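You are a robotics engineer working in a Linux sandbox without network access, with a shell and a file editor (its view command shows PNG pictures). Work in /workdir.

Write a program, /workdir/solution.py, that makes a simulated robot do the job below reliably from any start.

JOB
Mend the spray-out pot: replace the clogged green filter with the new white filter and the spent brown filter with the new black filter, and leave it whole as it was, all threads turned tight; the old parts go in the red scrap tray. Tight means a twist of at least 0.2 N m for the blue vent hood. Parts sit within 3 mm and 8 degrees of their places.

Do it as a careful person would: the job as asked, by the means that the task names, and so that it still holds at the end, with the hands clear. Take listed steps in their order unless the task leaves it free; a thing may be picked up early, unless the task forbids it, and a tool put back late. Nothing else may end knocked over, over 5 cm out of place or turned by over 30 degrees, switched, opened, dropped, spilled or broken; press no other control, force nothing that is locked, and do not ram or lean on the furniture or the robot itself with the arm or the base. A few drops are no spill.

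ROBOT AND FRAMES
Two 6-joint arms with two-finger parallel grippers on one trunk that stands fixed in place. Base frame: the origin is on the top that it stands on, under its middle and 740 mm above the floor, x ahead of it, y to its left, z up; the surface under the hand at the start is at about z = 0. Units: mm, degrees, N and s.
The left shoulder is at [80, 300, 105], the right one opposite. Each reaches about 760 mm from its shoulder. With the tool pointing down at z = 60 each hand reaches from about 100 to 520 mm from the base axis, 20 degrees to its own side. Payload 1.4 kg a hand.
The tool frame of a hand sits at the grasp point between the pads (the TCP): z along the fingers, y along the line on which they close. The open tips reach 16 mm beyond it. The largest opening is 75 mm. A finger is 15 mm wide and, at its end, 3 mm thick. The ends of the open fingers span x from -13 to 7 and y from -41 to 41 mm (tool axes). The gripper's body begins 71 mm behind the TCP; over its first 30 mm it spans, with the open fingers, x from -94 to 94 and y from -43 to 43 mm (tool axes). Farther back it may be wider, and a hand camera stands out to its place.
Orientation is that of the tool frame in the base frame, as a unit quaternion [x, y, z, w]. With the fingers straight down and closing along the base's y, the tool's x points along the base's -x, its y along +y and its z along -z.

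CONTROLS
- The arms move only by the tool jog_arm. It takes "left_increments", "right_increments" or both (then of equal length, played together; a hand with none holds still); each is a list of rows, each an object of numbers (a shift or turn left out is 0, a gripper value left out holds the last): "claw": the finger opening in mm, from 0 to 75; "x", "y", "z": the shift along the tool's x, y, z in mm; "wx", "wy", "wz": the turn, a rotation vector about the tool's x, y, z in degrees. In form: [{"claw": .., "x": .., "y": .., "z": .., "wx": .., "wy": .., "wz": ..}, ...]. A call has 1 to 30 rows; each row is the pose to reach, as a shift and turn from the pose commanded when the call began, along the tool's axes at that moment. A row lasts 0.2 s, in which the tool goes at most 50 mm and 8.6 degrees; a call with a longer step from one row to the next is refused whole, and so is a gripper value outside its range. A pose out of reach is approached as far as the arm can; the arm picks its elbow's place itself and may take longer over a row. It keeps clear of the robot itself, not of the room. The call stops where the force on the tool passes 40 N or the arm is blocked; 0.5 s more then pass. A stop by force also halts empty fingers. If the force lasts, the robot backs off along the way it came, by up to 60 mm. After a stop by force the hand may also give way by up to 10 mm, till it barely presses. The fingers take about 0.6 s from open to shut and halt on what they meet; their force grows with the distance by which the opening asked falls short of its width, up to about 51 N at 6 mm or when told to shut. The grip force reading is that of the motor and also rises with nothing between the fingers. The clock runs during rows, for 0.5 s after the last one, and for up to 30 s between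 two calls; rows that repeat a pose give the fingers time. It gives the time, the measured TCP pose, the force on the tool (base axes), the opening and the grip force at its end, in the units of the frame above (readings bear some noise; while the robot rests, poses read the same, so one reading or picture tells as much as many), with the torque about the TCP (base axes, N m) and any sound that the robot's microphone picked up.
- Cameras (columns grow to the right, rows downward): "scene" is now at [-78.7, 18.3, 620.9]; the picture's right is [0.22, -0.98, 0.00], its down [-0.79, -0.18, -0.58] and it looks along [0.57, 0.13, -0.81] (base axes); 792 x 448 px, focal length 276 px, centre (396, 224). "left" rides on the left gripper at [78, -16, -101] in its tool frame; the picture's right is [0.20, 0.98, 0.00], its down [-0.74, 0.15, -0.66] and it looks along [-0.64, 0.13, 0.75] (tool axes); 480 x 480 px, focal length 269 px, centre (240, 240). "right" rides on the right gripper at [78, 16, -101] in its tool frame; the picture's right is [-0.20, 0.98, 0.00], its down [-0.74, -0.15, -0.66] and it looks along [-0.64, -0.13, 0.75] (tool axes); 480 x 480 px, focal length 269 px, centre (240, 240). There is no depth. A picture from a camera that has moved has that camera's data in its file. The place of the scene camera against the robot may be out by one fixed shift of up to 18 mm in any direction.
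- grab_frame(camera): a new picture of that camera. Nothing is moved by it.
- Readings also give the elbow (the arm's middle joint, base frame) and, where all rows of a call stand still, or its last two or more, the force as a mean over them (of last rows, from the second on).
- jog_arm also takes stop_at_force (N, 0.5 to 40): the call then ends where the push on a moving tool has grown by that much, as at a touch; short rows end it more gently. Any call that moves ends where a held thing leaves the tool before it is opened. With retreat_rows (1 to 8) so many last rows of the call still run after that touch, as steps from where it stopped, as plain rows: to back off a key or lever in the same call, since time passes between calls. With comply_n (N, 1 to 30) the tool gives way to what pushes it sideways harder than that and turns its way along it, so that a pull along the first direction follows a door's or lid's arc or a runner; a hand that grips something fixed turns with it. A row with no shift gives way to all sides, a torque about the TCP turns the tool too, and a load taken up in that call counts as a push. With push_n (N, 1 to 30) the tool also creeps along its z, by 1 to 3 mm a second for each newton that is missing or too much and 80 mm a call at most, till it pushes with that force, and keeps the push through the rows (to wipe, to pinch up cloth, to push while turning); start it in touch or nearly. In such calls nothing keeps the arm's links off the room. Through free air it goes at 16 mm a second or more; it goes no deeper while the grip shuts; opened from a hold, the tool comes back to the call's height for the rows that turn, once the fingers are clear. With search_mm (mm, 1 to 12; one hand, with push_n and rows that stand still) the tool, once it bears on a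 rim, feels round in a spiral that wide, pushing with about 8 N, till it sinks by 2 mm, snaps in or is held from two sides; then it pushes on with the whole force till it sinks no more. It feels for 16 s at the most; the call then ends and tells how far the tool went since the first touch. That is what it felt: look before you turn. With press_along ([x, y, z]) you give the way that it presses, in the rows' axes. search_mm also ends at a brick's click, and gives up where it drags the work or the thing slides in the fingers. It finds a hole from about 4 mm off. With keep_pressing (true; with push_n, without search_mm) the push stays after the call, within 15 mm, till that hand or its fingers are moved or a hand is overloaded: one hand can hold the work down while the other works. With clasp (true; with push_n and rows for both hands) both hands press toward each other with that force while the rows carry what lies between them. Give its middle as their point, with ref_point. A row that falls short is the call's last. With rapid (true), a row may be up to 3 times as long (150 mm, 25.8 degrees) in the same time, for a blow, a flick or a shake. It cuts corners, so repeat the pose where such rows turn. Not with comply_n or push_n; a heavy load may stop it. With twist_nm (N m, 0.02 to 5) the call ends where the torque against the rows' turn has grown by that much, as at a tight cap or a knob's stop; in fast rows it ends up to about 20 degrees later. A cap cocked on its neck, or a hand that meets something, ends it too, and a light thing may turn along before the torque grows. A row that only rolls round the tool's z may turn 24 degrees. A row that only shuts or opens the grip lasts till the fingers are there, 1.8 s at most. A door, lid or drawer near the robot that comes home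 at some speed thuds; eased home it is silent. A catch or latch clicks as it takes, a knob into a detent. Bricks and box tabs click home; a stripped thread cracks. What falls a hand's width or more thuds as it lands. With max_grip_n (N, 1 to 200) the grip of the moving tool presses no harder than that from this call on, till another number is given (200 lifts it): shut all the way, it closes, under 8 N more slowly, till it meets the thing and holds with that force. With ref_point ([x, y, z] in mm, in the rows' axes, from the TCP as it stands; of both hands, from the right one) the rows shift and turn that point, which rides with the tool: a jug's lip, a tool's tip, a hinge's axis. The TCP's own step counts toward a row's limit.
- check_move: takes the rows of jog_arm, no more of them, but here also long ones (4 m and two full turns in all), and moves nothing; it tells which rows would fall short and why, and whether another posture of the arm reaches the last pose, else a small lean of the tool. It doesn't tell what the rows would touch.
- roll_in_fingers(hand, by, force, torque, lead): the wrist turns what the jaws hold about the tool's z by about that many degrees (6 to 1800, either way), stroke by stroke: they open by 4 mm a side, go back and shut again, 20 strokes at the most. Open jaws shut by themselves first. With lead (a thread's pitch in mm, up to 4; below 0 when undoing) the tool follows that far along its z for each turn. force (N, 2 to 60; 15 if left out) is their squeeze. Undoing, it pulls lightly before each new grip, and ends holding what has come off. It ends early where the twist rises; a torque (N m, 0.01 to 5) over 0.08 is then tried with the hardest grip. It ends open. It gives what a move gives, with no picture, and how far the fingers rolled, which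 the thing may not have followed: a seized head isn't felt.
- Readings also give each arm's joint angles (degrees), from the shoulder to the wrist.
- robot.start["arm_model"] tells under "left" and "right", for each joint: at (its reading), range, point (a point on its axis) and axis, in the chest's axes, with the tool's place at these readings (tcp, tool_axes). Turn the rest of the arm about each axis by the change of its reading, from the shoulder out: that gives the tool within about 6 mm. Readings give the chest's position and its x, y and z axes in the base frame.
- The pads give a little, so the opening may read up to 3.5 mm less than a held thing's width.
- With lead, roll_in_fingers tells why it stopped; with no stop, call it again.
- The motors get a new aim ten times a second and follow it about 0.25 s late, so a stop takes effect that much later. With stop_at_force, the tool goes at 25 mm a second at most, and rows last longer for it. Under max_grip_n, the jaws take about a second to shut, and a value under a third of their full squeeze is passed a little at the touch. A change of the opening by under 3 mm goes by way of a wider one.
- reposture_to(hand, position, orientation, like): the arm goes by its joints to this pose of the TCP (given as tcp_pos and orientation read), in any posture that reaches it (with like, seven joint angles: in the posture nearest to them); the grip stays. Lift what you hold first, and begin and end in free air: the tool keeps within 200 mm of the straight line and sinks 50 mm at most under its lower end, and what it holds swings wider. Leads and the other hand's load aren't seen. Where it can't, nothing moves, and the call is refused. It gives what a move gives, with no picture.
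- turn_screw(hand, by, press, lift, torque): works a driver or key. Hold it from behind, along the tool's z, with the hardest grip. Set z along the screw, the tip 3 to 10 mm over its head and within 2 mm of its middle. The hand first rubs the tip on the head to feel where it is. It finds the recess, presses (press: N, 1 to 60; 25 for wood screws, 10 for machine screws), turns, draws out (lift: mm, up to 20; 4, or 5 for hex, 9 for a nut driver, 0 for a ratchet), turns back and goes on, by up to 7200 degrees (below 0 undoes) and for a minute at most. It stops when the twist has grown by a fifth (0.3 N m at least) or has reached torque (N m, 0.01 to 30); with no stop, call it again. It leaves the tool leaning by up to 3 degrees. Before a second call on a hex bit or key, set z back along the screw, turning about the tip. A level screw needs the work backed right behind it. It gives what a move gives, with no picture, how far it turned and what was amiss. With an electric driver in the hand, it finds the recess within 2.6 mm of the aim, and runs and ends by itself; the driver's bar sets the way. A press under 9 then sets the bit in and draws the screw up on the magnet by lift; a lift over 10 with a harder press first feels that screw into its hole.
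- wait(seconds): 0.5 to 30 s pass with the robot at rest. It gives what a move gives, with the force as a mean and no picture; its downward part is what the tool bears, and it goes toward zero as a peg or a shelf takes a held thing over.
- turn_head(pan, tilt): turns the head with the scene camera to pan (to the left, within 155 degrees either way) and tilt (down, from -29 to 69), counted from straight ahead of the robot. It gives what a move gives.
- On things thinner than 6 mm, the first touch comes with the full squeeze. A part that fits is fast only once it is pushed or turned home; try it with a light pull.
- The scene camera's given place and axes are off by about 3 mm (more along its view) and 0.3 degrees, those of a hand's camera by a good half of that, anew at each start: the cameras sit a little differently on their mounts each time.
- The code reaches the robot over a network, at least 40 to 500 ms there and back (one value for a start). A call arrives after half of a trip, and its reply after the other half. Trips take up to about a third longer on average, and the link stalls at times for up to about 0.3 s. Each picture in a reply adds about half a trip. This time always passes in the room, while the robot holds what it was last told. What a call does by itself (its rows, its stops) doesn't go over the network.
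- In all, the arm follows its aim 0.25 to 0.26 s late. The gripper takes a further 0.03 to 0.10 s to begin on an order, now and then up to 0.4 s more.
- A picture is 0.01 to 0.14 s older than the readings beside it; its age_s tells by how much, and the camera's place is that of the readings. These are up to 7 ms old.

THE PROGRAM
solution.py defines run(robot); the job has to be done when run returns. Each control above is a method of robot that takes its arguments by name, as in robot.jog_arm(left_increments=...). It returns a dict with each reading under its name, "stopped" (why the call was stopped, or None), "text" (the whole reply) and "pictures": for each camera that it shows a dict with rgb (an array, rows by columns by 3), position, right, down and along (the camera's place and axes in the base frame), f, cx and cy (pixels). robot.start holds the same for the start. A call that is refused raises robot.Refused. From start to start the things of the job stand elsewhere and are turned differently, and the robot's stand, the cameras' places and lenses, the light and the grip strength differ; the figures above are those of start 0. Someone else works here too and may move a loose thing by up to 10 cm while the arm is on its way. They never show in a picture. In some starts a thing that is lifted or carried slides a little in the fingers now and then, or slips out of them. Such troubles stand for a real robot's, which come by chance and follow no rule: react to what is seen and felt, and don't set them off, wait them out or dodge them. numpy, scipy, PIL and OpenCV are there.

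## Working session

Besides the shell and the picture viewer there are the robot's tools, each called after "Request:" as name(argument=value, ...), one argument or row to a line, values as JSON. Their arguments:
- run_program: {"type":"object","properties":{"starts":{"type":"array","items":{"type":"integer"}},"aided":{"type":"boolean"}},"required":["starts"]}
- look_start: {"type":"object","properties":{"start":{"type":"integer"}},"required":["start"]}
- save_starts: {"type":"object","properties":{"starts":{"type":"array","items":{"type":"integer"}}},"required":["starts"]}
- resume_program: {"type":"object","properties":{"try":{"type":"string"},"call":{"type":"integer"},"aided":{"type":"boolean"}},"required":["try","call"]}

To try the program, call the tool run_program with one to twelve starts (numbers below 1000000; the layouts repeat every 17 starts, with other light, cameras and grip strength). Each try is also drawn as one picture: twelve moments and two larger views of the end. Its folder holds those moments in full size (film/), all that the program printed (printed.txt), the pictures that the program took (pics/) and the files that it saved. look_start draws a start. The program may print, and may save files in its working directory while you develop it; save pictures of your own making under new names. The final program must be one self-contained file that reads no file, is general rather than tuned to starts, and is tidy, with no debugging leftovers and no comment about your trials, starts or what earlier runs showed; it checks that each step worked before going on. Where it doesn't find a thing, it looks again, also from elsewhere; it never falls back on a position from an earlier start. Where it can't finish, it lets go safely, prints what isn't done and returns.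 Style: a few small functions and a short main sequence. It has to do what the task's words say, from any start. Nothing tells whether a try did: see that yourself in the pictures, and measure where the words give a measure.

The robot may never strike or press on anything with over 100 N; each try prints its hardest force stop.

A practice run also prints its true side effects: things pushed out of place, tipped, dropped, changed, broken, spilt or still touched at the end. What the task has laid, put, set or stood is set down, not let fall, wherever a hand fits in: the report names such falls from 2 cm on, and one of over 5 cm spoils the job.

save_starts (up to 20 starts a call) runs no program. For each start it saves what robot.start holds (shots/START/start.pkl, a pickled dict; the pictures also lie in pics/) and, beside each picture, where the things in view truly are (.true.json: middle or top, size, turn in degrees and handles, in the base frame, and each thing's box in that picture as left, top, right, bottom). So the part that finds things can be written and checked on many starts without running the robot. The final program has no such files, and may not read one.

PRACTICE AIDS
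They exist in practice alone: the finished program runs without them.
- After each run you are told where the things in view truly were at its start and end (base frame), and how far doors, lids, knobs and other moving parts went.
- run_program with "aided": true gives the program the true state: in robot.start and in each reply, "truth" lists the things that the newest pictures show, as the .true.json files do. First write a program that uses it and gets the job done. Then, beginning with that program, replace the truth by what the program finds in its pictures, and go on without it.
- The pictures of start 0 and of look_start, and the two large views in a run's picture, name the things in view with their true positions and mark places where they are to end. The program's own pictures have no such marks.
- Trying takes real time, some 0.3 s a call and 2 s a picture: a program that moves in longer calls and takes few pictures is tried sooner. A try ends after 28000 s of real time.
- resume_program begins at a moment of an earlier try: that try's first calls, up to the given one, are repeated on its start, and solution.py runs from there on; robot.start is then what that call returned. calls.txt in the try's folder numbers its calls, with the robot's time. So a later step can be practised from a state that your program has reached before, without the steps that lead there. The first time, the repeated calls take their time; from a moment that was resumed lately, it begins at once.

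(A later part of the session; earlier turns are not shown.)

```bash
cd /workdir && ls && wc -l src/*.py && cat build.sh && cat src/a_*.py src/b_*.py
```

```text
__pycache__
an1.py
build.sh
dev.py
devtail.py
dv.py
ed.py
exp1.py
exp2.py
exp3.py
exp4.py
exp5.py
exp6.py
exp7.py
exp8.py
exp9.py
geo.py
geo2.py
geo3.py
kin.py
lg.py
ll.sh
lo.sh
lying.pkl
lying2.pkl
mkset.py
o1.txt
o2.txt
ovs.py
pics
runs
sep.pkl
set.pkl
shots
show.py
solution.py
src
src_old
src_prev
start0
t_black.py
t_chk.py
t_chk2.py
t_cls.py
t_col.py
t_dark.py
t_dark2.py
t_dark3.py
t_drops.py
t_head.py
t_leaf.py
t_leaf2.py
t_ly.py
t_map.py
t_meas.py
t_off.py
t_plan.py
t_pol.py
t_potchain.py
t_potfit.py
t_potsearch.py
t_rw.py
t_scene.py
t_scene2.py
t_sep.py
t_spot.py
t_tmp.py
t_tmp2.py
t_tray.py
t_tw.py
t_white.py
t_white2.py
t_wide.py
t_worst.py
tile.py
v1.py
vis0.py
  100 src/a_geometry.py
   88 src/b_shapes.py
  153 src/c_vision.py
  230 src/d_things.py
  176 src/e_arms.py
   86 src/f_plan.py
  134 src/g_bench.py
  314 src/h_steps.py
 1281 total
#!/bin/bash
# build.sh [final | extra dev file]
cd /workdir
cat src/[a-h]_*.py > solution.py
if [ "$1" != final ]; then cat devtail.py $1 >> solution.py; fi
python -m pyflakes solution.py 2>/dev/null | head; python -c "import ast;ast.parse(open('solution.py').read())"
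"""Mend the spray-out pot: hood off, old filters to the scrap tray, new ones on, hood tight.

The head camera finds things roughly. Every grip and fit is then aimed with the hand's own camera,
by matching the outline of the thing to the picture, because the arms' readings are millimetres
and degrees off. The hands lean outward, as the wrist cannot point straight down at the height of
the hood, and so the hood is turned in strokes of the whole hand about the hood's axis.

Poses are 4 x 4 matrices; units are mm, degrees, N and N m.
"""
from functools import cached_property
from itertools import islice, product
from typing import NamedTuple

import cv2
import numpy as np
from numpy.linalg import inv, norm
from scipy import ndimage
from scipy.optimize import least_squares
from scipy.spatial.distance import cdist
from scipy.spatial.transform import Rotation


class Trouble(Exception):
    """A step did not work."""


class Cramped(Trouble):
    """There is no room for the hand."""


# ---------------------------------------------------------------- geometry

AHEAD, LEFT, UP = np.eye(3)


def frame(at=(0, 0, 0), turn=(0, 0, 0)):
    """The pose at a point, turned by a rotation vector. Takes arrays of both as well."""
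    at, turn = np.broadcast_arrays(at, turn)
    pose = np.zeros(at.shape[:-1] + (4, 4))
    axes = Rotation.from_rotvec(np.radians(turn).reshape(-1, 3)).as_matrix()
    pose[..., :3, :3], pose[..., :3, 3], pose[..., 3, 3] = axes.reshape(at.shape + (3,)), at, 1
    return pose


def spin(angle, axis=UP):
    return frame(turn=np.multiply.outer(angle, axis))


def rise(height):
    return frame(np.multiply.outer(height, UP))


def turn_of(pose):
    return Rotation.from_matrix(pose[..., :3, :3]).as_rotvec(degrees=True)


def apply(pose, points):
    return np.asarray(points, float) @ pose[:3, :3].T + pose[:3, 3]


def upright(at, axis=UP):
    """The pose at a point with z along an axis, reached by the least tilt."""
    return frame(at, angle_between(axis, UP) * unit(np.cross(UP, axis)))


def unspun(pose):
    return upright(pose[:3, 3], pose[:3, 2])


def between(start, end, count=100):
    """Poses on the straight way from one pose to another."""
    share, change = np.linspace(0, 1, count)[:, None], inv(start) @ end
    return start @ frame(share * change[:3, 3], share * turn_of(change))


def apart(a, b):
    return norm(a[:3, 3] - b[:3, 3])


def unit(v):
    return v / (norm(v, axis=-1, keepdims=True) + 1e-9)


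def heading_of(v):
    return np.degrees(np.arctan2(v[..., 1], v[..., 0]))


def angle_between(a, b):
    return np.degrees(np.arccos(np.clip(unit(a) @ unit(b), -1, 1)))


def circle(count):
    angles = np.linspace(0, 2 * np.pi, count, endpoint=False)
    return np.c_[np.cos(angles), np.sin(angles), np.zeros(count)]


def grid(xs, ys):
    return np.stack(np.meshgrid(xs, ys, 0.0, indexing='ij'), axis=-1)[:, :, 0]


# ---------------------------------------------------------------- shapes

ANY, DARK, BRIGHT, LIGHT_LINE, DARK_LINE = range(5)  # how an edge looks; DARK: darker inside


class Shape:
    """The edges that a thing shows. They run anticlockwise as seen, with the thing on their left.

    drums (x, radius, bottom, top) are solid and hide edges; rings (x, y, radius, z, look) are level
    circles; sides (x, radius, bottom, top, look) are a drum's contours; lines are (start, end, look).
    """

    def __init__(self, drums=(), rings=(), sides=(), lines=()):
        self.drums, self.rings, self.sides, self.lines = drums, rings, sides, lines

    def topped(self, other, z):
        """This shape with another one set on it at a height."""
        return Shape([*self.drums, *(np.array(other.drums) + [0, 0, z, z])],
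                     [*self.rings, *((x, y, radius, level + z, look) for x, y, radius, level, look in other.rings)],
                     [*self.sides, *((x, radius, low + z, high + z, look) for x, radius, low, high, look in other.sides)])

    def edges(self, eye):
        """Points, directions and looks of the edges that are visible from eye."""
        runs, lines = [], list(self.lines)
        for x, y, radius, z, look in self.rings:
            out = circle(int(np.clip(3 * radius, 10, 72)))
            runs.append(([x, y, z] + radius * out, out[:, [1, 0, 2]] * [-1, 1, 0], [look] * len(out)))
        for (x, radius, bottom, top, look), way in product(self.sides, (1, -1)):
            to_eye = eye[:2] - [x, 0]
            angle = np.arctan2(to_eye[1], to_eye[0]) + way * np.arccos(min(radius / norm(to_eye), 1))
            ends = [(x + radius * np.cos(angle), radius * np.sin(angle), z) for z in (bottom, top)]
            lines.append((*ends[::way], look))
        for start, end, look in lines:
            span = np.subtract(end, start)
            count = int(np.clip(norm(span) / 3, 2, 16))
            along = (np.arange(count)[:, None] + 0.5) / count
            runs.append((start + along * span, np.tile(unit(span), (count, 1)), [look] * count))
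        points, directions, looks = (np.concatenate(column) for column in zip(*runs))
        seen, ray = np.ones(len(points), bool), eye - points
        for x, radius, bottom, top in self.drums:
            enter, leave = np.sort(([bottom + 0.4, top - 0.4] - points[:, 2:]) / ray[:, 2:]).clip(0, 1).T
            off = points[:, :2] - [x, 0]
            nearest = np.clip(-(off * ray[:, :2]).sum(1) / (ray[:, :2] ** 2).sum(1), enter, leave)
            seen &= (leave <= enter) | (norm(off + nearest[:, None] * ray[:, :2], axis=1) > radius - 0.4)
        return points[seen], directions[seen], looks[seen]


def chain(corners, look):
    return [(a, b, look) for a, b in zip(corners, corners[1:])]


# The pot's origin is the foot of its post, on top of the threaded neck; x points away from the fork.
POST_FOOT, POST_HEIGHT, HOOD_SEAT, THREAD_LENGTH = 106, 33, -8, 6
POT_DRUMS = [(0, 8, 0, 31), (0, 24, -8, 0), (-17, 48, -24, -10.5), (-17, 43, -84, -24), (-17, 47, -96, -83),
             (-17, 66, -106, -96)]
POT_RINGS = [(-17, 0, 47.8, -10.7, ANY), (-17, 0, 47.9, -23.7, DARK), (-17, 0, 66.2, -96.4, ANY),
             (-17, 0, 66, -106, DARK), (-17, 0, 47, -96.3, DARK)]
POT_SIDES = [(-17, 48, -24, -10, ANY)]
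HOODED_POT = Shape(POT_DRUMS + [(0, 29, -8, 44)], POT_RINGS, POT_SIDES)
OPEN_POT = Shape(POT_DRUMS, POT_RINGS + [(0, 0, 8, z, DARK_LINE) for z in (7, 15, 23)], POT_SIDES + [(0, 8, 0, 30, ANY)])
BARE_POT = Shape(POT_DRUMS, OPEN_POT.rings + [(0, 0, 24, 0, ANY)], OPEN_POT.sides)

# A filter's and the hood's origin is the middle of its underside.
FILTER_DRUMS = [(0, 22.2, 0.5, 15.2)]
WHITE_FILTER = Shape(FILTER_DRUMS, [(0, 0, 22.3, 15.1, ANY), (0, 0, 8.8, 14.9, DARK), (0, 0, 22.4, 0, ANY)],
                     [(0, 22, 2, 14, ANY)])
DARK_FILTER = Shape(FILTER_DRUMS, [(0, 0, 21.5, 16, DARK), (0, 0, 22.5, 14.2, BRIGHT), (0, 0, 8.8, 14.9, ANY),
                                   (0, 0, 22.4, 1.3, DARK)], [(0, 21.3, 2, 14, ANY)])
HOOD = Shape([(0, 28.6, 0, 45.5)],
             [(0, 0, 28.7, 45.3, ANY), (0, 0, 29.3, 0.5, ANY), (0, 0, 25, 0, BRIGHT)]
             + [(x, y, 3, 46, DARK) for x, y, _ in 17 * circle(8)],
             [(0, 29, 2, 44, ANY)])

# The leaflet's origin is the middle of its foot; it leans back toward x.
LEAFLET_TOP, LEAFLET_SIDE = np.array([151, 0, 263]), 213 * LEFT
LEAFLET = Shape(lines=chain([LEAFLET_SIDE, -LEAFLET_SIDE, LEAFLET_TOP - LEAFLET_SIDE, LEAFLET_TOP + LEAFLET_SIDE,
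                             LEAFLET_SIDE], BRIGHT))

# The contour of one finger in the tool frame, y counted outward from its pad.
FINGER = np.array([[-44.5, 0.7, -34.6], [-6.9, 0, 14.5], [5.6, 0, 15.2], [7.1, 2.1, 14.1], [7.7, 6.6, -13.4],
                   [-4.6, 31.7, -46.1]])


def finger_contours(gap):
    one = FINGER + gap / 2 * LEFT
    return one[::-1], one * [1, -1, 1]
```

```bash
cd /workdir && cat src/c_*.py src/d_*.py
```

```text
# ---------------------------------------------------------------- seeing

CELL = 2.5
CLOSE, WIDE = 7.5, 40  # how far from its last place a thing is sought
PLAN = grid(np.arange(-60, 640, CELL), np.arange(-600, 600, CELL))  # the table from above
WORKSPACE = (PLAN[..., 0] > 20) & (norm(abs(PLAN) - [60, 300, 0], axis=-1) < 540)


class View:
    """A picture with its camera.

    free marks the pixels that the hand leaves clear and region the table to search;
    depths tells how much nearer or farther than expected things may seem.
    """
    region, depths = WORKSPACE, (0,)

    def __init__(self, picture, correction=np.eye(4)):
        axes = Rotation.from_matrix(np.array([picture['right'], picture['down'], picture['along']]).T)
        self.pose = correction @ frame(picture['position'], axes.as_rotvec(degrees=True))
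        self.focal, self.centre = picture['f'], np.array([picture['cx'], picture['cy']]) - 0.5
        self.rgb = cv2.GaussianBlur(picture['rgb'].astype(np.float32), (0, 0), 0.6)
        self.grey = self.rgb.mean(axis=2)
        self.free = np.pad(np.ones(np.subtract(self.grey.shape, 6), np.uint8), 3)

    def project(self, points):
        local = apply(inv(self.pose), points)
        return local[..., :2] / np.maximum(local[..., 2:], 1) * self.focal + self.centre

    def cover(self, points):
        hull = cv2.convexHull(self.project(points).reshape(-1, 2).round().astype(np.int32))
        cv2.fillConvexPoly(self.free, hull, 0)
        cv2.polylines(self.free, [hull], True, 0, 3)

    @staticmethod
    def sample(image, pixels):
        count = pixels.size // 2
        rows = np.resize(pixels.astype(np.float32), (count // 1024 + 1, 1024, 2))
        values = cv2.remap(image, rows, None, cv2.INTER_LINEAR).reshape(-1, *image.shape[2:])
        return values[:count].reshape(pixels.shape[:-1] + image.shape[2:])

    def at(self, image, points):
        return self.sample(image, self.project(points))

    @cached_property
    def tones(self):
        """Lightness, redness and blueness as logarithms, against the table's colour."""
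        red, green, blue = np.moveaxis(np.log(self.rgb + 4), -1, 0)
        tones = np.dstack([np.log(self.grey + 4), red - green, blue - green])
        table = self.at(tones, PLAN[WORKSPACE & (self.at(self.free, PLAN) > 0) & (PLAN[..., 0] < 450)])
        greyish = table[(table[:, 1] < 0.45) & (table[:, 0] > 3.7)]
        return tones - np.median(greyish if len(greyish) else tones.reshape(-1, 3), axis=0)

    def trace(self, shape, pose):
        """The shape's edges: points, their pixels, outward normals in the picture, looks."""
        points, directions, looks = shape.edges(apply(inv(pose), self.pose[:3, 3]))
        pixels = self.project(apply(pose, points))
        along = unit(self.project(apply(pose, points + directions)) - pixels)
        return points, pixels, along[:, ::-1] * [-1, 1], looks

    def contrast(self, pixels, normals, looks, reach):
        """Offsets along the normals, and how well the picture shows each edge at them."""
        offsets = np.arange(-reach - 2, reach + 2.1, 0.5)
        grey = self.sample(self.grey, pixels[..., None, :] + offsets[:, None] * normals[:, None])
        step = grey[..., 6:-2] - grey[..., 2:-6]
        inner, outer = grey[..., 4:-4] - grey[..., :-8], grey[..., 4:-4] - grey[..., 8:]
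        found = np.choose(looks[:, None], [abs(step), step, -step, np.minimum(inner, outer),
                                           -np.maximum(inner, outer)])
        return offsets[4:-4], found / (grey.mean(axis=-1, keepdims=True) + 10)

    def nearest_edges(self, pixels, normals, looks, reach):
        """How far along its normal each edge lies, and a weight for it."""
        offsets, found = self.contrast(pixels, normals, looks, reach + 0.5)
        peaks = np.where(found[:, 1:-1] >= np.maximum(found[:, :-2], found[:, 2:]), found[:, 1:-1], 0).clip(0)
        best = np.argmax(np.sqrt(peaks) * np.exp(-0.5 * (offsets[1:-1] / reach) ** 2), axis=1)
        rows = np.arange(len(best))
        a, b, c = (found[rows, best + k] for k in range(3))
        fraction = np.clip((c - a) / np.maximum(2 * b - a - c, 1e-6), -1, 1)
        return offsets[best + 1] + fraction / 4, np.clip((peaks[rows, best] - 0.03) / 0.15, 0, 1)


def fit(view, shape, start, spread, reaches=(5, 4, 3, 2, 1.5, 1.5)):
    """Draw a pose onto the picture's edges. spread: how far its shift and turn may plausibly be off.

    Returns the share of the outline that matches, and the pose.
    """
    change, stiffness = np.zeros(6), np.array(spread, float) ** -2
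    for reach in reaches:
        trials = change + 0.1 * np.eye(7, 6, -1)
        pose, *nearby = start @ frame(trials[:, :3], trials[:, 3:])
        traced = view.trace(shape, pose)
        shown = view.sample(view.free, traced[1]) > 0
        if shown.mean() < 0.15:
            return 0.0, start
        points, pixels, normals, looks = (column[shown] for column in traced)
        offsets, weights = view.nearest_edges(pixels, normals, looks, reach)
        slopes = 10 * ((view.project([apply(near, points) for near in nearby]) - pixels) * normals).sum(axis=2).T
        step = np.zeros(6)
        for _ in range(4):
            trust = 0.5 * weights / (1 + (4 * (offsets - slopes @ step) / reach) ** 2)
            step = np.linalg.solve(slopes.T @ (trust[:, None] * slopes) + np.diag(stiffness),
                                   slopes.T @ (trust * offsets) - stiffness * change)
        change += step
    match = weights @ np.exp(-((offsets - slopes @ step) / 0.7) ** 2) / max(shown.sum(), 0.3 * len(shown))
    return float(match), start @ frame(change[:3], change[3:])


def best_of(scored):
    return max(scored, key=lambda entry: entry[0], default=(0.0, None))


def search(view, shape, guesses, radius, spread):
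    """Slide each guessed pose about within a radius, fit the likeliest, return the best match and pose."""
    steps = CELL * np.arange(-(radius // CELL), radius // CELL + 1)
    shifts = grid(steps, steps).reshape(-1, 3)
    starts = []
    for guess, depth in product(guesses, view.depths if radius > CLOSE else (0,)):
        guess = frame(depth * unit(guess[:3, 3] - view.pose[:3, 3])) @ guess
        points, _, normals, looks = (column[::2] for column in view.trace(shape, guess))
        pixels = view.project(apply(guess, points) + shifts[:, None])
        shown = view.sample(view.free, pixels) > 0
        strength = np.clip(view.contrast(pixels, normals, looks, 1.5)[1].max(axis=-1) / 0.3, 0, 1)
        scores = (strength * shown).sum(axis=1) / np.maximum(shown.sum(axis=1), 0.5 * len(points))
        for _ in range(2):
            best = scores.argmax()
            starts.append((scores[best], frame(shifts[best]) @ guess))
            scores[norm(shifts - shifts[best], axis=1) < 6] = 0
    starts.sort(key=lambda entry: -entry[0])
    match, pose = best_of(fit(view, shape, pose, spread) for _, pose in starts[:6])
    return best_of([(match, pose), fit(view, shape, pose, spread, (12, 9, 6, 4, 3, 2, 1.5, 1.5))])


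def patches(view, image, z, inside, outside, least, count, headings=(0,), size=40, region=None):
    """Poses at height z where the image is higher inside than outside (tests on x and y), best first."""
    shown = view.at(view.free, PLAN + z * UP).astype(np.float32)
    plan = view.at(image.astype(np.float32), PLAN + z * UP) * shown
    steps = np.arange(-size, size + 1, CELL)

    def mean_over(test, heading):
        kernel = test(*apply(spin(-heading), grid(steps, steps)).T[:2]).T.astype(np.float32)
        return cv2.filter2D(plan, -1, kernel) / np.maximum(cv2.filter2D(shown, -1, kernel), kernel.sum() / 2)

    scores = np.array([mean_over(inside, heading) - mean_over(outside, heading) for heading in headings])
    steep = unit(view.pose[:3, 3] - PLAN - z * UP)[..., 2] > 0.5
    best = scores.max(axis=0) * steep * (region or view.region)
    peaks = np.argwhere((best == ndimage.maximum_filter(best, 13)) & (best > least))
    return [frame(PLAN[i, j] + z * UP, headings[scores[:, i, j].argmax()] * UP)
            for i, j in sorted(peaks, key=lambda cell: -best[tuple(cell)])[:count]]


def band(inner, outer):
    return lambda x, y: (np.hypot(x, y) >= inner) & (np.hypot(x, y) <= outer)


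# ---------------------------------------------------------------- things

def balls(centres, radius):
    """Rows of x, y, z and radius: the room that something takes up."""
    centres = np.reshape(centres, (-1, 3))
    return np.c_[centres, np.broadcast_to(radius, len(centres))]


class Thing:
    """Something on the table; pose is where it was last seen."""
    pose = None

    def room(self, pose):
        return balls(apply(pose, self.bulk[:, :3]), self.bulk[:, 3])

    def has_colour(self, view, pose):
        return True

    def surest(self, view, matches):
        return best_of((match, pose) for match, pose in matches if match >= self.sure and self.has_colour(view, pose))

    def see(self, view, radius):
        """Look for it within a radius of its last place; unless that is a close one, then anywhere in the view."""
        match, pose = (0, None) if self.pose is None else self.near(view, self.pose, radius)
        if radius > CLOSE and not self.surest(view, [(match, pose)])[0]:
            match, pose = self.surest(view, self.anywhere(view))
        if match >= self.likely:
            self.pose = pose
        return match >= self.likely


class Leaflet(Thing):
    name, likely, sure = 'leaflet', 0.5, 0.6
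    bulk = np.r_[balls(grid(np.linspace(0, 1, 11), np.linspace(-1, 1, 15)) @ [LEAFLET_TOP, LEAFLET_SIDE, UP], 22),
                 balls((10270, 0, 0), 10000)]  # and the wall behind it

    def near(self, view, pose, radius):
        return fit(view, LEAFLET, pose, (10, radius, 8, 0.3, 0.5, 3), (12, 8, 6, 4, 3, 2))

    def anywhere(self, view):
        feet = patches(view, view.tones[..., 0].clip(-0.2, 0.5), 0, lambda x, y: (abs(x - 7) < 6) & (abs(y) < 213),
                       lambda x, y: (abs(x + 7) < 6) & (abs(y) < 213), 0.05, 5, range(-66, 67, 3), 220, True)
        return [self.near(view, foot @ frame(slide * LEFT), 30) for foot in feet for slide in (-50, -25, 0, 25, 50)]

    def table_in_front(self):
        x, y, _ = np.moveaxis(apply(inv(self.pose), PLAN), -1, 0)
        return WORKSPACE & ((x < -15) | (abs(y) > 230 + x))


class Filter(Thing):
    radius, height, grip_height, squeeze, opening = 22.5, 16, 7, 15, 64
    likely, sure, spread = 0.3, 0.43, (5, 5, 5, 8, 8, 1)
    variants = np.r_[[np.eye(4)], rise(8) @ frame(turn=18 * circle(6)) @ rise(-8)]
    bulk = balls(15 * circle(8) + 8 * UP, 9)

    def __init__(self, colour):
        self.colour, self.name = colour, colour + ' filter'
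        self.shape = WHITE_FILTER if colour == 'white' else DARK_FILTER

    def tones_at(self, view, pose, radius=15.5):
        return np.median(view.at(view.tones, apply(pose, radius * circle(24) + 15.5 * UP)), axis=0)

    def has_colour(self, view, pose):
        """All filters have the same light rim, which tells black from white in shadow."""
        light, red, blue = self.tones_at(view, pose)
        dark = light < self.tones_at(view, pose, 22)[0] - 0.2
        plain, stained = max(abs(red), abs(blue)) < 0.25, blue < -0.25 and dark
        from_above = angle_between(view.pose[:3, 3] - apply(pose, 16 * UP), pose[:3, 2]) < 70
        return from_above and {'white': plain and not dark and light > -1, 'black': plain and dark and light < -0.4,
                               'green': stained and red <= 0.2, 'brown': stained and red > 0.2}[self.colour]

    def near(self, view, pose, radius):
        return search(view, self.shape, pose @ self.variants, radius, self.spread)

    def anywhere(self, view):
        light, _, blue = np.moveaxis(view.tones, -1, 0)
        if self.colour == 'white':
            tops = patches(view, light, 19, band(11, 19), lambda x, y: band(0, 7)(x, y) | band(26, 28)(x, y), 0.1, 10)
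        else:
            lack = light if self.colour == 'black' else blue
            tops = patches(view, -lack.clip(-1.2, 0), 19, band(11, 19), band(27, 36), 0.1, 20)
        return [self.near(view, top @ rise(-self.height), 8) for top in tops]


class Hood(Thing):
    name, shape = 'hood', HOOD
    radius, height, grip_height, squeeze, opening = 29, 46, 28, 45, 75
    likely, sure, spread = 0.4, 0.46, (5, 5, 5, 4, 4, 10)
    variants = spin(np.arange(-18, 19, 9))
    bulk = balls([17 * circle(8) + z * UP for z in (12, 34)], 13)
    flip = rise(height) @ spin(180, LEFT)
    fallen = frame(turn=np.r_[70 * circle(18), 90 * circle(18), 110 * circle(18), [180 * LEFT]]) @ rise(-height / 2)

    def near(self, view, pose, radius):
        """Lying on its side, it looks much the same either way round."""
        match, found = search(view, HOOD, pose @ self.variants, radius, self.spread)
        if radius > CLOSE and abs(found[2, 2]) < 0.7:
            flipped = search(view, HOOD, found @ self.flip @ self.variants, CLOSE, self.spread)
            return flipped if flipped[0] > match + 0.03 else (match, found)
        return match, found

    def anywhere(self, view):
        blue = (view.tones[..., 2] - view.tones[..., 1]).clip(0, 1)

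        def blobs(z):
            return patches(view, blue, z, band(0, 28), band(33, 40), 0.15, 3)

        guesses = [top @ rise(-self.height) for z in (0, POST_FOOT + HOOD_SEAT) for top in blobs(z + self.height)]
        guesses += [search(view, HOOD, middle @ self.fallen, 12, self.spread)[1] for middle in blobs(self.radius)]
        return [self.near(view, guess, 12) for guess in guesses]


class Pot(Thing):
    """parts lists what sits on it, from the bottom up."""
    name, likely, sure, spread = 'pot', 0.3, 0.38, (6, 6, 6, 3, 3, 10)
    bulk = np.r_[balls(36 * circle(12) + [-17, 0, -21], 13), balls(56 * circle(12) + [-17, 0, -100], 11),
                 balls([(-17, 0, -55)], 48), balls([(0, 0, 8), (0, 0, 24), (-44, 0, -3), (-50, 0, 1)], 9),
                 balls(np.linspace((-60, 0, 5), (-105, 0, 12), 6), 11), balls([(-112, 0, 24), (-120, 0, 32)], 20)]

    def __init__(self, filters, hood):
        self.parts, self.hood = [*filters, hood], hood

    @property
    def shape(self):
        shape = OPEN_POT if self.parts else BARE_POT
        for level, part in enumerate(self.parts):
            shape = shape.topped(part.shape, level * part.height)
        return shape

    def seat(self, part):
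        """Where a part comes to lie when it is put on."""
        below = self.parts.index(part) if part in self.parts else len(self.parts)
        return self.pose @ rise(HOOD_SEAT + THREAD_LENGTH if part is self.hood else part.height * below)

    def holds(self, part):
        return part in self.parts

    def see(self, view, radius):
        found = self.see_by_hood(view, radius) if self.holds(self.hood) else super().see(view, radius)
        for part in self.parts:
            if found and part is not self.hood:
                part.pose = self.seat(part)
        return found

    def see_by_hood(self, view, radius):
        """The hood tells the pot's place and the body its heading, which is kept if the body is out of sight."""
        if not self.hood.see(view, radius):
            return False
        centred = unspun(self.hood.pose) @ rise(-HOOD_SEAT - THREAD_LENGTH / 2)
        match, pose = best_of(fit(view, HOODED_POT, start, (0.3, 0.3, 3, 1, 1, 10))
                              for start in centred @ spin(np.arange(0, 360, 20)))
        if match >= self.sure:
            self.pose = pose
        elif self.pose is not None:
            self.pose = centred @ spin(heading_of(self.pose[:, 0]))
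        return self.pose is not None

    def has_caught(self, part, view):
        """Whether a close view shows that a filter has fallen onto the post."""
        level = part.height * len(self.parts)
        match, pose = search(view, self.shape.topped(part.shape, level), [self.pose], WIDE, self.spread)
        own_match, own_pose = fit(view, part.shape, pose @ rise(level), (1, 1, 1, 2, 2, 1))
        return match >= self.sure and own_match >= part.likely and part.has_colour(view, own_pose)

    def near(self, view, pose, radius):
        return search(view, self.shape, pose @ spin((-15, 0, 15) if radius > CLOSE else (0,)), radius, self.spread)

    def anywhere(self, view):
        lids = patches(view, -view.tones[..., 0].clip(-0.8, 0), 80, band(0, 45), band(70, 80), 0.3, 4, size=80)
        rough = [search(view, self.shape, lid @ spin(turn + np.array([-20, 0, 20])) @ frame((17, 0, 26)), 25, self.spread)
                 for lid in lids for turn in range(0, 360, 60)]
        return [self.near(view, pose, 15) for _, pose in sorted(rough, key=lambda entry: -entry[0])[:2] if pose is not None]


class Tray(Thing):
    name, half = 'scrap tray', frame((36, 0, 4))  # the half that is filled next
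    bulk = balls(np.concatenate([np.linspace(a, b, 14, endpoint=False) for a, b, _ in chain(
        [(82, 67, 14), (-82, 67, 14), (-82, -67, 14), (82, -67, 14), (82, 67, 14)], ANY)]), 8)

    def seat(self, part):
        return self.pose @ self.half

    def holds(self, part):
        return (abs(apply(inv(self.pose), part.pose[:3, 3])) < [70, 55, 25]).all()

    def keep_clear_of(self, part):
        self.half = frame((-np.copysign(36, (inv(self.pose) @ part.pose)[0, 3]), 0, 4))

    def see(self, view, radius):
        """Lay its outline over the red in the picture."""
        red = (view.tones[..., 1] > 0.45) * (view.free > 0) * np.float32(1)
        votes, steps = view.at(2 * red - view.free, PLAN + 18 * UP), np.arange(-110, 111, CELL)
        turns, scores = np.arange(-88, 89, 4), []
        before = frame() if self.pose is None else self.pose
        for turn in turns:
            outline = (abs(apply(spin(-turn - heading_of(before[:, 0])), grid(steps, steps))) < [84, 69, 1]).all(axis=-1)
            scores.append(cv2.filter2D(votes, -1, np.float32(outline / outline.sum())) * WORKSPACE)
            if self.pose is not None:
                scores[-1] += 0.08 * np.cos(np.radians(turn)) ** 2 - norm(PLAN - before[:3, 3], axis=-1).clip(0, 100) / 2000
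        best, i, j = np.unravel_index(np.argmax(scores), np.shape(scores))
        if scores[best][i, j] >= 0.35:
            self.pose = frame(PLAN[i, j], (turns[best] + heading_of(before[:, 0])) * UP)
        return scores[best][i, j] >= 0.35


class Spot(Thing):
    """A bare patch of table."""
    name = 'free spot'

    def __init__(self, pose):
        self.pose = pose

    def seat(self, part):
        return self.pose

    def holds(self, part):
        return part.pose[2, 3] < 30

    def see(self, view, radius):
        return True


def bare_patches(view):
    """Points between the arms where a view shows bare table, each with the bare radius round it."""
    light, red, blue = np.moveaxis(view.tones, -1, 0)
    bare = (ndimage.gaussian_gradient_magnitude(light, 1) < 0.035) & (light > -0.8) & (np.hypot(red, blue) < 0.2)
    clear = CELL * ndimage.distance_transform_edt(view.at(bare * view.free, PLAN) * view.region * (abs(PLAN[..., 1]) < 340))
    return [(point, radius) for point, radius in zip(PLAN[::8, ::8].reshape(-1, 3), clear[::8, ::8].flat) if radius > 25]
```

```bash
cd /workdir && cat src/e_*.py src/f_*.py src/g_*.py
```

```text
# ---------------------------------------------------------------- arms

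# For each joint: the step from the joint before it, its axis, and the range that is used.
JOINTS = [((0, 0, 0), UP, -140, 140), ((20, 0, 0), LEFT, -50, 118), ((0, 0, 264.1), LEFT, 30, 175),
          ((-59.9, 0, 245), LEFT, -88, 88), ((0, 0, 73.7), AHEAD, -88, 88), ((0, 0, 0), UP, -118, 118)]
WRIST_TO_TOOL = np.array([44, 0, 166.6])
GRIP_POINT = np.array([1.5, 0, 13])  # between the very tips, as the filters are flat
CAMERA = np.array([78, 16, -98])


class Linkage:
    """The geometry of one arm."""

    def __init__(self, side):
        self.side, self.sign = side, 1 if side == 'right' else -1
        self.base = np.array([60, -300 * self.sign, 105])

    def joints(self, tools):
        """The joint angles for an array of tool poses."""
        wrist = tools[:, :3, 3] - tools[:, :3, :3] @ WRIST_TO_TOOL - self.base
        swing = heading_of(wrist)
        pitch, yaw, roll = Rotation.from_matrix((spin(-swing) @ tools)[:, :3, :3]).as_euler('YXZ').T
        out, up = norm(wrist[:, :2], axis=1) - 20 - 73.7 * np.sin(pitch), wrist[:, 2] - 73.7 * np.cos(pitch)
        bend = np.arccos(np.clip((out ** 2 + up ** 2 - 264.1 ** 2 - 252.2 ** 2) / (2 * 264.1 * 252.2), -1, 1))
        shoulder = np.arctan2(out, up) - np.arctan2(252.2 * np.sin(bend), 264.1 + 252.2 * np.cos(bend))
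        elbow = bend + np.arctan2(59.9, 245)
        return np.c_[swing, np.degrees([shoulder, elbow, pitch % (2 * np.pi) - shoulder - elbow, yaw, roll]).T]

    def links(self, joints):
        """The poses of the links, and last of the tool, for an array of joint angles."""
        poses = [frame(self.base)]
        for (step, axis, _, _), angles in zip(JOINTS, joints.T):
            poses.append(poses[-1] @ frame(step, np.outer(angles, axis)))
        return poses[1:] + [poses[-1] @ frame(WRIST_TO_TOOL)]

    def bent(self, tools, angles):
        """An array of tool poses after each joint has turned by an angle."""
        return self.links(self.joints(tools) + angles)[-1]

    def room(self, joints, gap=75, extra=np.empty((0, 4))):
        """Balls round the arm, for an array of joint angles; extra ones may be given in the tool frame."""
        _, upper, fore, wrist, _, _, tool = self.links(joints)
        finger = np.array([(4, 2, 12, 3), (-4, 2, 12, 3), (-4, 5, -8, 10), (-20, 12, -42, 22)]) + [0, gap / 2, 0, 0]
        body = np.array([(35, 0, -100, 28), (-43, 0, -100, 52), (-44, 0, -165, 42), (-76, 25, -89, 30), (-76, -25, -89, 30)])
        line_of_sight = balls(np.outer([0.4, 0.6, 1.07], CAMERA * [1, self.sign, 1]), [10, 10, 30])
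        pieces = [(upper, balls(np.linspace(0, 264, 6)[:, None] * UP, 42)),
                  (fore, balls(np.linspace((-60, 0, 60), (-60, 0, 245), 4), 38)), (wrist, balls((-66, 0, 74), 45)),
                  (tool, np.r_[body, line_of_sight, finger, finger * [1, -1, 1, 1], extra])]
        return np.hstack([np.dstack([local[:, :3] @ link[:, :3, :3].swapaxes(1, 2) + link[:, None, :3, 3],
                                     np.tile(local[:, 3], (len(joints), 1))]) for link, local in pieces])

    def bulk(self, tool, margin):
        return self.room(self.joints(tool[None]))[0] + [0, 0, 0, margin]

    def raised(self, swing=0, reach=210, height=210, lean=25):
        """A tool pose high over the table; the default is the arm's rest."""
        return frame(self.base * [1, 1, 0]) @ spin(swing) @ frame((reach, 0, height), (180 - lean) * LEFT)


class Arm(Linkage):
    """told is the tool's pose as read, pose the same corrected by slack, the error of each joint's reading."""

    def __init__(self, robot, side):
        super().__init__(side)
        self.robot, self.slack, self.sightings = robot, np.zeros(6), []
        self.part, self.held = None, None  # what it holds, and the pose of that in the tool frame
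        self.parked, self.bearing, self.ceiling = False, False, 0
        self.read(robot.start)
        fingers = Shape(lines=[line for contour in finger_contours(self.gap) for line in chain(contour, DARK)])
        _, seen = fit(View(robot.start['pictures'][side]), fingers, self.pose, (2, 2, 2, 0.01, 0.01, 0.01),
                      (8, 6, 4, 3, 2, 1.5))
        self.camera_shift = inv(seen) @ self.pose

    def read(self, reply):
        turn = Rotation.from_quat(reply[self.side + '_orientation']).as_rotvec(degrees=True)
        self.told, self.gap = frame(reply[self.side + '_tcp_pos'], turn), reply[self.side + '_finger_gap']
        self.pose, self.reply = self.bent(self.told[None], self.slack)[0], reply

    def calibrate(self, pot):
        """Learn the slack from a look at the pot, which truly stands upright on the table."""
        self.sightings.append((self.told, inv(self.pose) @ pot.pose))
        tools, seen = map(np.array, zip(*self.sightings))

        def errors(slack):
            poses = self.bent(tools, slack) @ seen
            return np.r_[40 * poses[:, :2, 2].ravel(), (poses[:, 2, 3] - POST_FOOT) / 4, slack / 3]

        self.slack, before = least_squares(errors, self.slack).x, self.pose
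        self.read(self.reply)
        for thing in (pot, *pot.parts):
            thing.pose = self.pose @ inv(before) @ thing.pose

    def take(self, part, pose):
        """Note that a part is in the fingers, and where."""
        held = inv(self.pose) @ pose
        self.part, self.held = part, held @ spin(heading_of(-held[0]))

    def view(self):
        """A picture from the hand. It also tells how a held part now sits in the fingers."""
        picture = self.robot.grab_frame(camera=self.side)['pictures'][self.side]
        view, part = View(picture, self.pose @ self.camera_shift @ inv(self.told)), self.part
        view.depths = (-20, 0, 20)
        if part:
            match, pose = part.near(view, self.pose @ self.held, CLOSE)
            if match >= part.likely:
                self.take(part, pose)
            view.cover(apply(self.pose @ self.held, [(part.radius + 1) * circle(24) + z * UP for z in (0, part.height)]))
        for contour in finger_contours(self.gap):
            view.cover(apply(self.pose, contour))
        view.cover(apply(self.pose, grid([-60, 20], [-70, 70]) - 55 * UP))
        return view

    def steps_to(self, poses):
        """Steps are taken from the measured pose, which cancels the arm's sag."""
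        return inv(self.told) @ self.bent(poses, -self.slack)

    def rows(self, steps, claw=None):
        fingers = {} if claw is None else {'claw': claw}
        return {self.side + '_increments': [dict(zip(('x', 'y', 'z', 'wx', 'wy', 'wz'), row), **fingers)
                                            for row in np.c_[steps[:, :3, 3], turn_of(steps)].tolist()]}

    def can_follow(self, poses):
        return 'every row is in reach' in self.robot.check_move(**self.rows(self.steps_to(poses)))['text']

    def send(self, poses, claw=None, **options):
        """One row for each pose. Returns why they stopped, if so."""
        told, steps = self.told, self.steps_to(poses)
        self.read(self.robot.jog_arm(**self.rows(steps, claw), **options))
        stopped, missed = self.reply['stopped'], inv(told @ steps[-1]) @ self.told
        self.parked, self.bearing = False, 'push_n' in options and not stopped
        if not (stopped or self.bearing) and apart(missed, frame()) > 15:
            self.read(self.robot.jog_arm(**self.rows(between(frame(), missed, 12))))  # takes back the aim
            stopped = 'fell short'
        if self.part and self.gap < 2 * self.part.radius - 8:
            part, self.part = self.part, None
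            part.pose = None
            raise Trouble(f'the {part.name} slipped out of the fingers')
        return stopped

    def follow(self, path, pace=30, turn_pace=6, **options):
        """Go along a dense path of poses, so many mm and degrees a row. Returns why it stopped, if so."""
        moves = inv(path[:-1]) @ path[1:]
        effort = np.cumsum(np.maximum(norm(moves[:, :3, 3], axis=1) / pace, norm(turn_of(moves), axis=1) / turn_pace))
        marks = np.linspace(0, effort[-1], int(effort[-1]) + 2)[1:]
        rows = path[1:][np.searchsorted(effort, marks)]
        for batch in np.array_split(rows, len(rows) // 30 + 1):
            stopped = self.send(batch, **options)
            if stopped:
                return stopped

    def move(self, goal, pace=12):
        return self.follow(between(self.pose, goal), pace)

    def set_fingers(self, gap, **options):
        """Open or shut them. A push is taken back meanwhile, or the soft arm would drop."""
        self.send(np.array([rise(4 * self.bearing) @ self.pose] * 2), gap, **options)

    def pressing(self, force):
        return {'push_n': force, 'press_along': (-self.told[2, :3]).tolist()}

    def press(self, force, depth=0):
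        """Sink softly, through about so much free air, till the hand bears down with a force."""
        for _ in range(4):
            height = self.pose[2, 3]
            self.send(np.array([self.pose] * min(int(depth / 2.2) + 5, 30)), **self.pressing(force))
            sunk = height - self.pose[2, 3]
            depth -= sunk
            if min(sunk, depth) < 2.5:
                return

    def back_off(self):
        """Rise to the height from which the hand came down."""
        if self.pose[2, 3] < self.ceiling - 5:
            self.move(rise(self.ceiling - self.pose[2, 3]) @ self.pose, 8)


# ---------------------------------------------------------------- planning

TRUNK = np.r_[balls(np.linspace((-20, 0, 0), (-60, 0, 500), 12), 60),
              balls([(60, y, z) for y in (-300, 300) for z in (20, 55, 90)], 62),
              balls([(60, y, 10) for y in (-365, -235, 235, 365)], 50)]  # the post, the arms' bases and their plates
LEANS, HEADINGS, STROKE = (-24, -16, -8, 0, 6, 12, 16, 20, 24, 28, 32, 36), np.arange(-105, 106, 15), 90
TOO_TIGHT, HOVER = 6, 62
ELBOW_ROOM = 362  # how far an elbow may stick out toward the wall on the right


class Hold(NamedTuple):
    """A way to hold a part: held is its pose in the tool frame, gap the opening that the fingers need."""
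    arm: Arm
    held: np.ndarray
    gap: float
    cost: float = 0


def in_hand(height, lean, sideways=0):
    """The pose of a part in the frame of a leaning tool, whose tips are so high on the part's axis."""
    return frame(GRIP_POINT) @ inv(rise(height) @ spin(sideways, AHEAD) @ spin(180 - lean, LEFT))


def tool_for(place, heading, held):
    """The tool pose, facing a heading, that goes with a held part being at a place."""
    return unspun(place) @ spin(heading) @ inv(held)


def way_down(place, heading, held, turning):
    """Tool poses from above a place down to it, and if turning, on through a stroke."""
    turns = STROKE * np.array([0, 0.25, 0.5, 0, -0.25, -0.5]) if turning else np.zeros(1)
    return np.r_[rise([HOVER, 25]) @ tool_for(place, heading, held), tool_for(place, heading + turns, held)]


def tightness(arm, joints, gap, obstacles, load=np.empty((0, 4))):
    """For each set of joint angles, how near the arm comes to things and to its limits: 0 is roomy."""
    room = arm.room(joints, gap, load)
    upper_arm, others = room[:, :6], room[:, 6:]
    centres, radii = others[..., :3], others[0, :, 3]
    clear = (cdist(centres.reshape(-1, 3), obstacles[:, :3]) - obstacles[:, 3]).min(axis=1).reshape(len(joints), -1)
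    own = norm(centres[:, 4:, None] - upper_arm[:, None, :, :3], axis=-1).min(axis=2) - upper_arm[0, 0, 3]
    clear[:, 4:] = np.minimum(clear[:, 4:], own)
    clear = np.minimum(clear, centres[..., 2] + np.where(radii < 20, 20, -12))
    low, high = np.array([joint[2:] for joint in JOINTS]).T + arm.slack
    margins = np.c_[(clear - radii) / np.clip(radii, 6, 22), (joints - low - 2) / 6, (high - 2 - joints) / 6]
    elbow = (centres[:, 4:, 1].min(axis=1).clip(max=-ELBOW_ROOM) - upper_arm[:, -1, 1]) / 4
    return ((1 - margins).clip(0) ** 2).sum(axis=1) + TOO_TIGHT * (margins[:, -12:].min(axis=1) < 0) + elbow.clip(0, 4)


def rate_headings(hold, place, obstacles, turning=False):
    """Each heading that leaves room for the way down to a place, with its cost before it."""
    arm = hold.arm
    headings = heading_of(place[:3, 3] - arm.base) + HEADINGS
    tools = rise([0, 25, HOVER])[:, None] @ tool_for(place, headings, hold.held)
    costs = tightness(arm, arm.joints(tools.reshape(-1, 4, 4)), hold.gap, obstacles).reshape(3, -1)
    strokes = ndimage.maximum_filter1d(costs[0], STROKE // 15 + 1, mode='constant', cval=np.inf) if turning else 0
    costs = costs.max(axis=0) + strokes + (HEADINGS / 120) ** 2 + (norm((place[:3, 3] - arm.base)[:2]) / 500) ** 4
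    return [(cost, heading) for cost, heading in zip(costs, headings) if cost < TOO_TIGHT]


def least_cost(hold, place, obstacles):
    return min(rate_headings(hold, place, obstacles), default=[2 * TOO_TIGHT])[0]


def route(arm, goal, obstacles):
    """A dense path of tool poses to a goal: straight in the joints, or by way of high postures."""
    start, end = arm.joints(np.array([arm.pose, goal]))
    postures = product((start[0], end[0]), (170, 230, 300, 370), (190, 240, 290), (25, 42))
    high = arm.joints(np.array([arm.raised(*posture) for posture in postures])).reshape(2, -1, 6)
    plans = [[start, end]] + [[start, *way, end] for a, b in zip(*high) for way in ([a], [b], [a, b])]
    load = arm.part.room(arm.held) if arm.part else np.empty((0, 4))

    def lengths(plan):
        return np.cumsum([0, *norm(np.diff(plan, axis=0) * [1, 1, 1, 0.5, 0.5, 0.3], axis=1)])

    def sampled(plan, count):
        marks = lengths(plan)
        return np.array([np.interp(np.linspace(0, marks[-1], count), marks, angles) for angles in zip(*plan)]).T

    def cost(plan):
        costs = tightness(arm, sampled(plan, 40), arm.gap, obstacles, load)
        return lengths(plan)[-1] * (0.1 + costs.mean()) + 30 * costs.max()

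    return arm.links(sampled(min(plans, key=cost), 400))[-1]


# ---------------------------------------------------------------- the bench

class Bench:
    """The robot and what it knows of the things before it."""

    def __init__(self, robot):
        self.robot, self.arms = robot, [Arm(robot, side) for side in ('left', 'right')]
        self.green, self.brown, self.white, self.black = map(Filter, ('green', 'brown', 'white', 'black'))
        self.hood, self.tray, self.leaflet = Hood(), Tray(), Leaflet()
        self.pot = Pot([self.green, self.brown], self.hood)
        self.things = [self.leaflet, self.pot, self.tray, self.hood, self.green, self.brown, self.white, self.black]
        self.lean, self.spots = 20, []  # the favoured lean of the hands, and the free spots used so far

    def other(self, arm):
        return self.arms[arm is self.arms[0]]

    def obstacles(self, arm, ignored=None):
        """Balls round all that an arm could hit. The other arm counts as being at its rest."""
        other = self.other(arm)
        rooms = [thing.room(thing.pose) for thing in self.things
                 if thing.pose is not None and thing not in (ignored, arm.part)]
        return np.vstack([TRUNK, other.bulk(other.raised(), 30), *rooms])

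    def travel(self, arm, path):
        arm.ceiling = 0
        if arm.follow(path):
            raise Trouble(f'the {arm.side} hand was held up on its way')
        arm.ceiling = path[-1, 2, 3]

    def withdraw(self, arm, inward=0):
        arm.back_off()
        self.travel(arm, route(arm, arm.raised(arm.sign * inward), self.obstacles(arm)))
        arm.parked = inward == 0

    def park(self, *arms):
        for arm in arms:
            if not arm.parked:
                self.withdraw(arm)

    def holds(self, part, onward=None):
        """The ways to grip a part. Those cost less that also serve an onward place."""
        for arm, lean in product(self.arms, LEANS):
            hold = Hold(arm, in_hand(part.grip_height, lean), part.opening)
            later = 0 if onward is None else min(least_cost(hold, onward, self.obstacles(arm, part)), 3)
            yield hold._replace(cost=min(((lean - self.lean) / 20) ** 2, 1.5) + later)

    def approach(self, part, place, holds, turning=False, rough=False):
        """Take a hand to above a place, in the roomiest way that the robot allows. Returns arm and heading.

        To a rough place it also goes without a way down, as a closer look may tell of more room.
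        """
        choices = [(hold.cost + cost, hold, heading) for hold in holds
                   for cost, heading in rate_headings(hold, place, self.obstacles(hold.arm, part), turning)]
        choices.sort(key=lambda choice: choice[0])
        for checked, (_, (arm, held, gap, _), heading) in product((None, 1)[:1 + rough], choices[:60]):
            self.park(self.other(arm))
            if not arm.part and abs(arm.gap - gap) > 3:
                arm.set_fingers(gap)
            down = way_down(place, heading, held, turning)
            path = route(arm, down[0], self.obstacles(arm))
            if arm.can_follow(np.r_[path[20::20], down[:checked]]):
                self.travel(arm, path)
                arm.held = held
                return arm, heading
        raise Cramped(f'there is no room for a hand with the {part.name}')

    def head_view(self):
        return View(self.robot.grab_frame(camera='scene')['pictures']['scene'])

    def views(self):
        """Ever more thorough looks over the table."""
        yield from (arm.view() for arm in self.arms if not arm.parked)
        yield self.head_view()
        self.park(*self.arms)
        for arm in self.arms:
            for inward in (30, 65, 0):
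                yield self.head_view()
                yield arm.view()
                self.withdraw(arm, inward)

    def cropped(self, view):
        """Keep searches off the leaflet, whose pictures show the same things."""
        if self.leaflet.pose is not None:
            view.region = self.leaflet.table_in_front()
        return view

    def sees(self, thing, view):
        return thing.see(self.cropped(view), WIDE)

    def find(self, thing):
        if not any(self.sees(thing, view) for view in self.views()):
            thing.pose = None
            raise Trouble(f'the {thing.name} is nowhere to be seen')

    def find_fallen(self, part):
        """Look for a part that has got away. A filter may have slid down the post or be stuck on its top."""
        pot = self.pot
        if part is not self.hood and not pot.holds(self.hood):
            view = self.approach(part, pot.seat(part), self.holds(part))[0].view()
            if pot.has_caught(part, view):
                part.pose = pot.seat(part)
                return pot.parts.append(part)
            _, part.pose = part.surest(view, [part.near(view, pot.pose @ rise(POST_HEIGHT - 8), WIDE)])
        if part.pose is None:
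            self.find(part)
        if part is self.hood and apart(part.pose, pot.seat(part)) < 40:
            pot.parts.append(part)

    def locate(self, *things):
        for thing in (self.pot, *things):
            if thing.pose is None:
                (self.find_fallen if isinstance(thing, (Filter, Hood)) else self.find)(thing)

    def lose(self, part):
        part.pose = None
        if self.pot.holds(part):
            self.pot.parts.remove(part)

    def free_spot(self, arm):
        """A new spot for what a hand holds: bare, easy to get at, and out of the way."""
        view, obstacles = self.cropped(self.head_view()), self.obstacles(arm) + [0, 0, 0, 20]
        for ball in np.vstack([each.bulk(each.pose, 10) for each in self.arms]):
            view.cover(ball[:3] + ball[3] * circle(12))
        shunned = [thing.pose[:2, 3] for thing in (self.pot, self.hood, self.white, self.black, *self.spots)
                   if thing.pose is not None and thing is not arm.part]
        _, point = best_of((4 * min(radius, 60) + norm(point[:2] - shunned, axis=1).clip(0, 150).sum()
                            - 50 * least_cost(Hold(arm, arm.held, arm.part.opening), frame(point), obstacles), point)
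                           for point, radius in bare_patches(view))
        if point is None:
            raise Trouble('no bare patch of table is to be seen')
        self.spots.append(Spot(frame(point)))
        return self.spots[-1]
```

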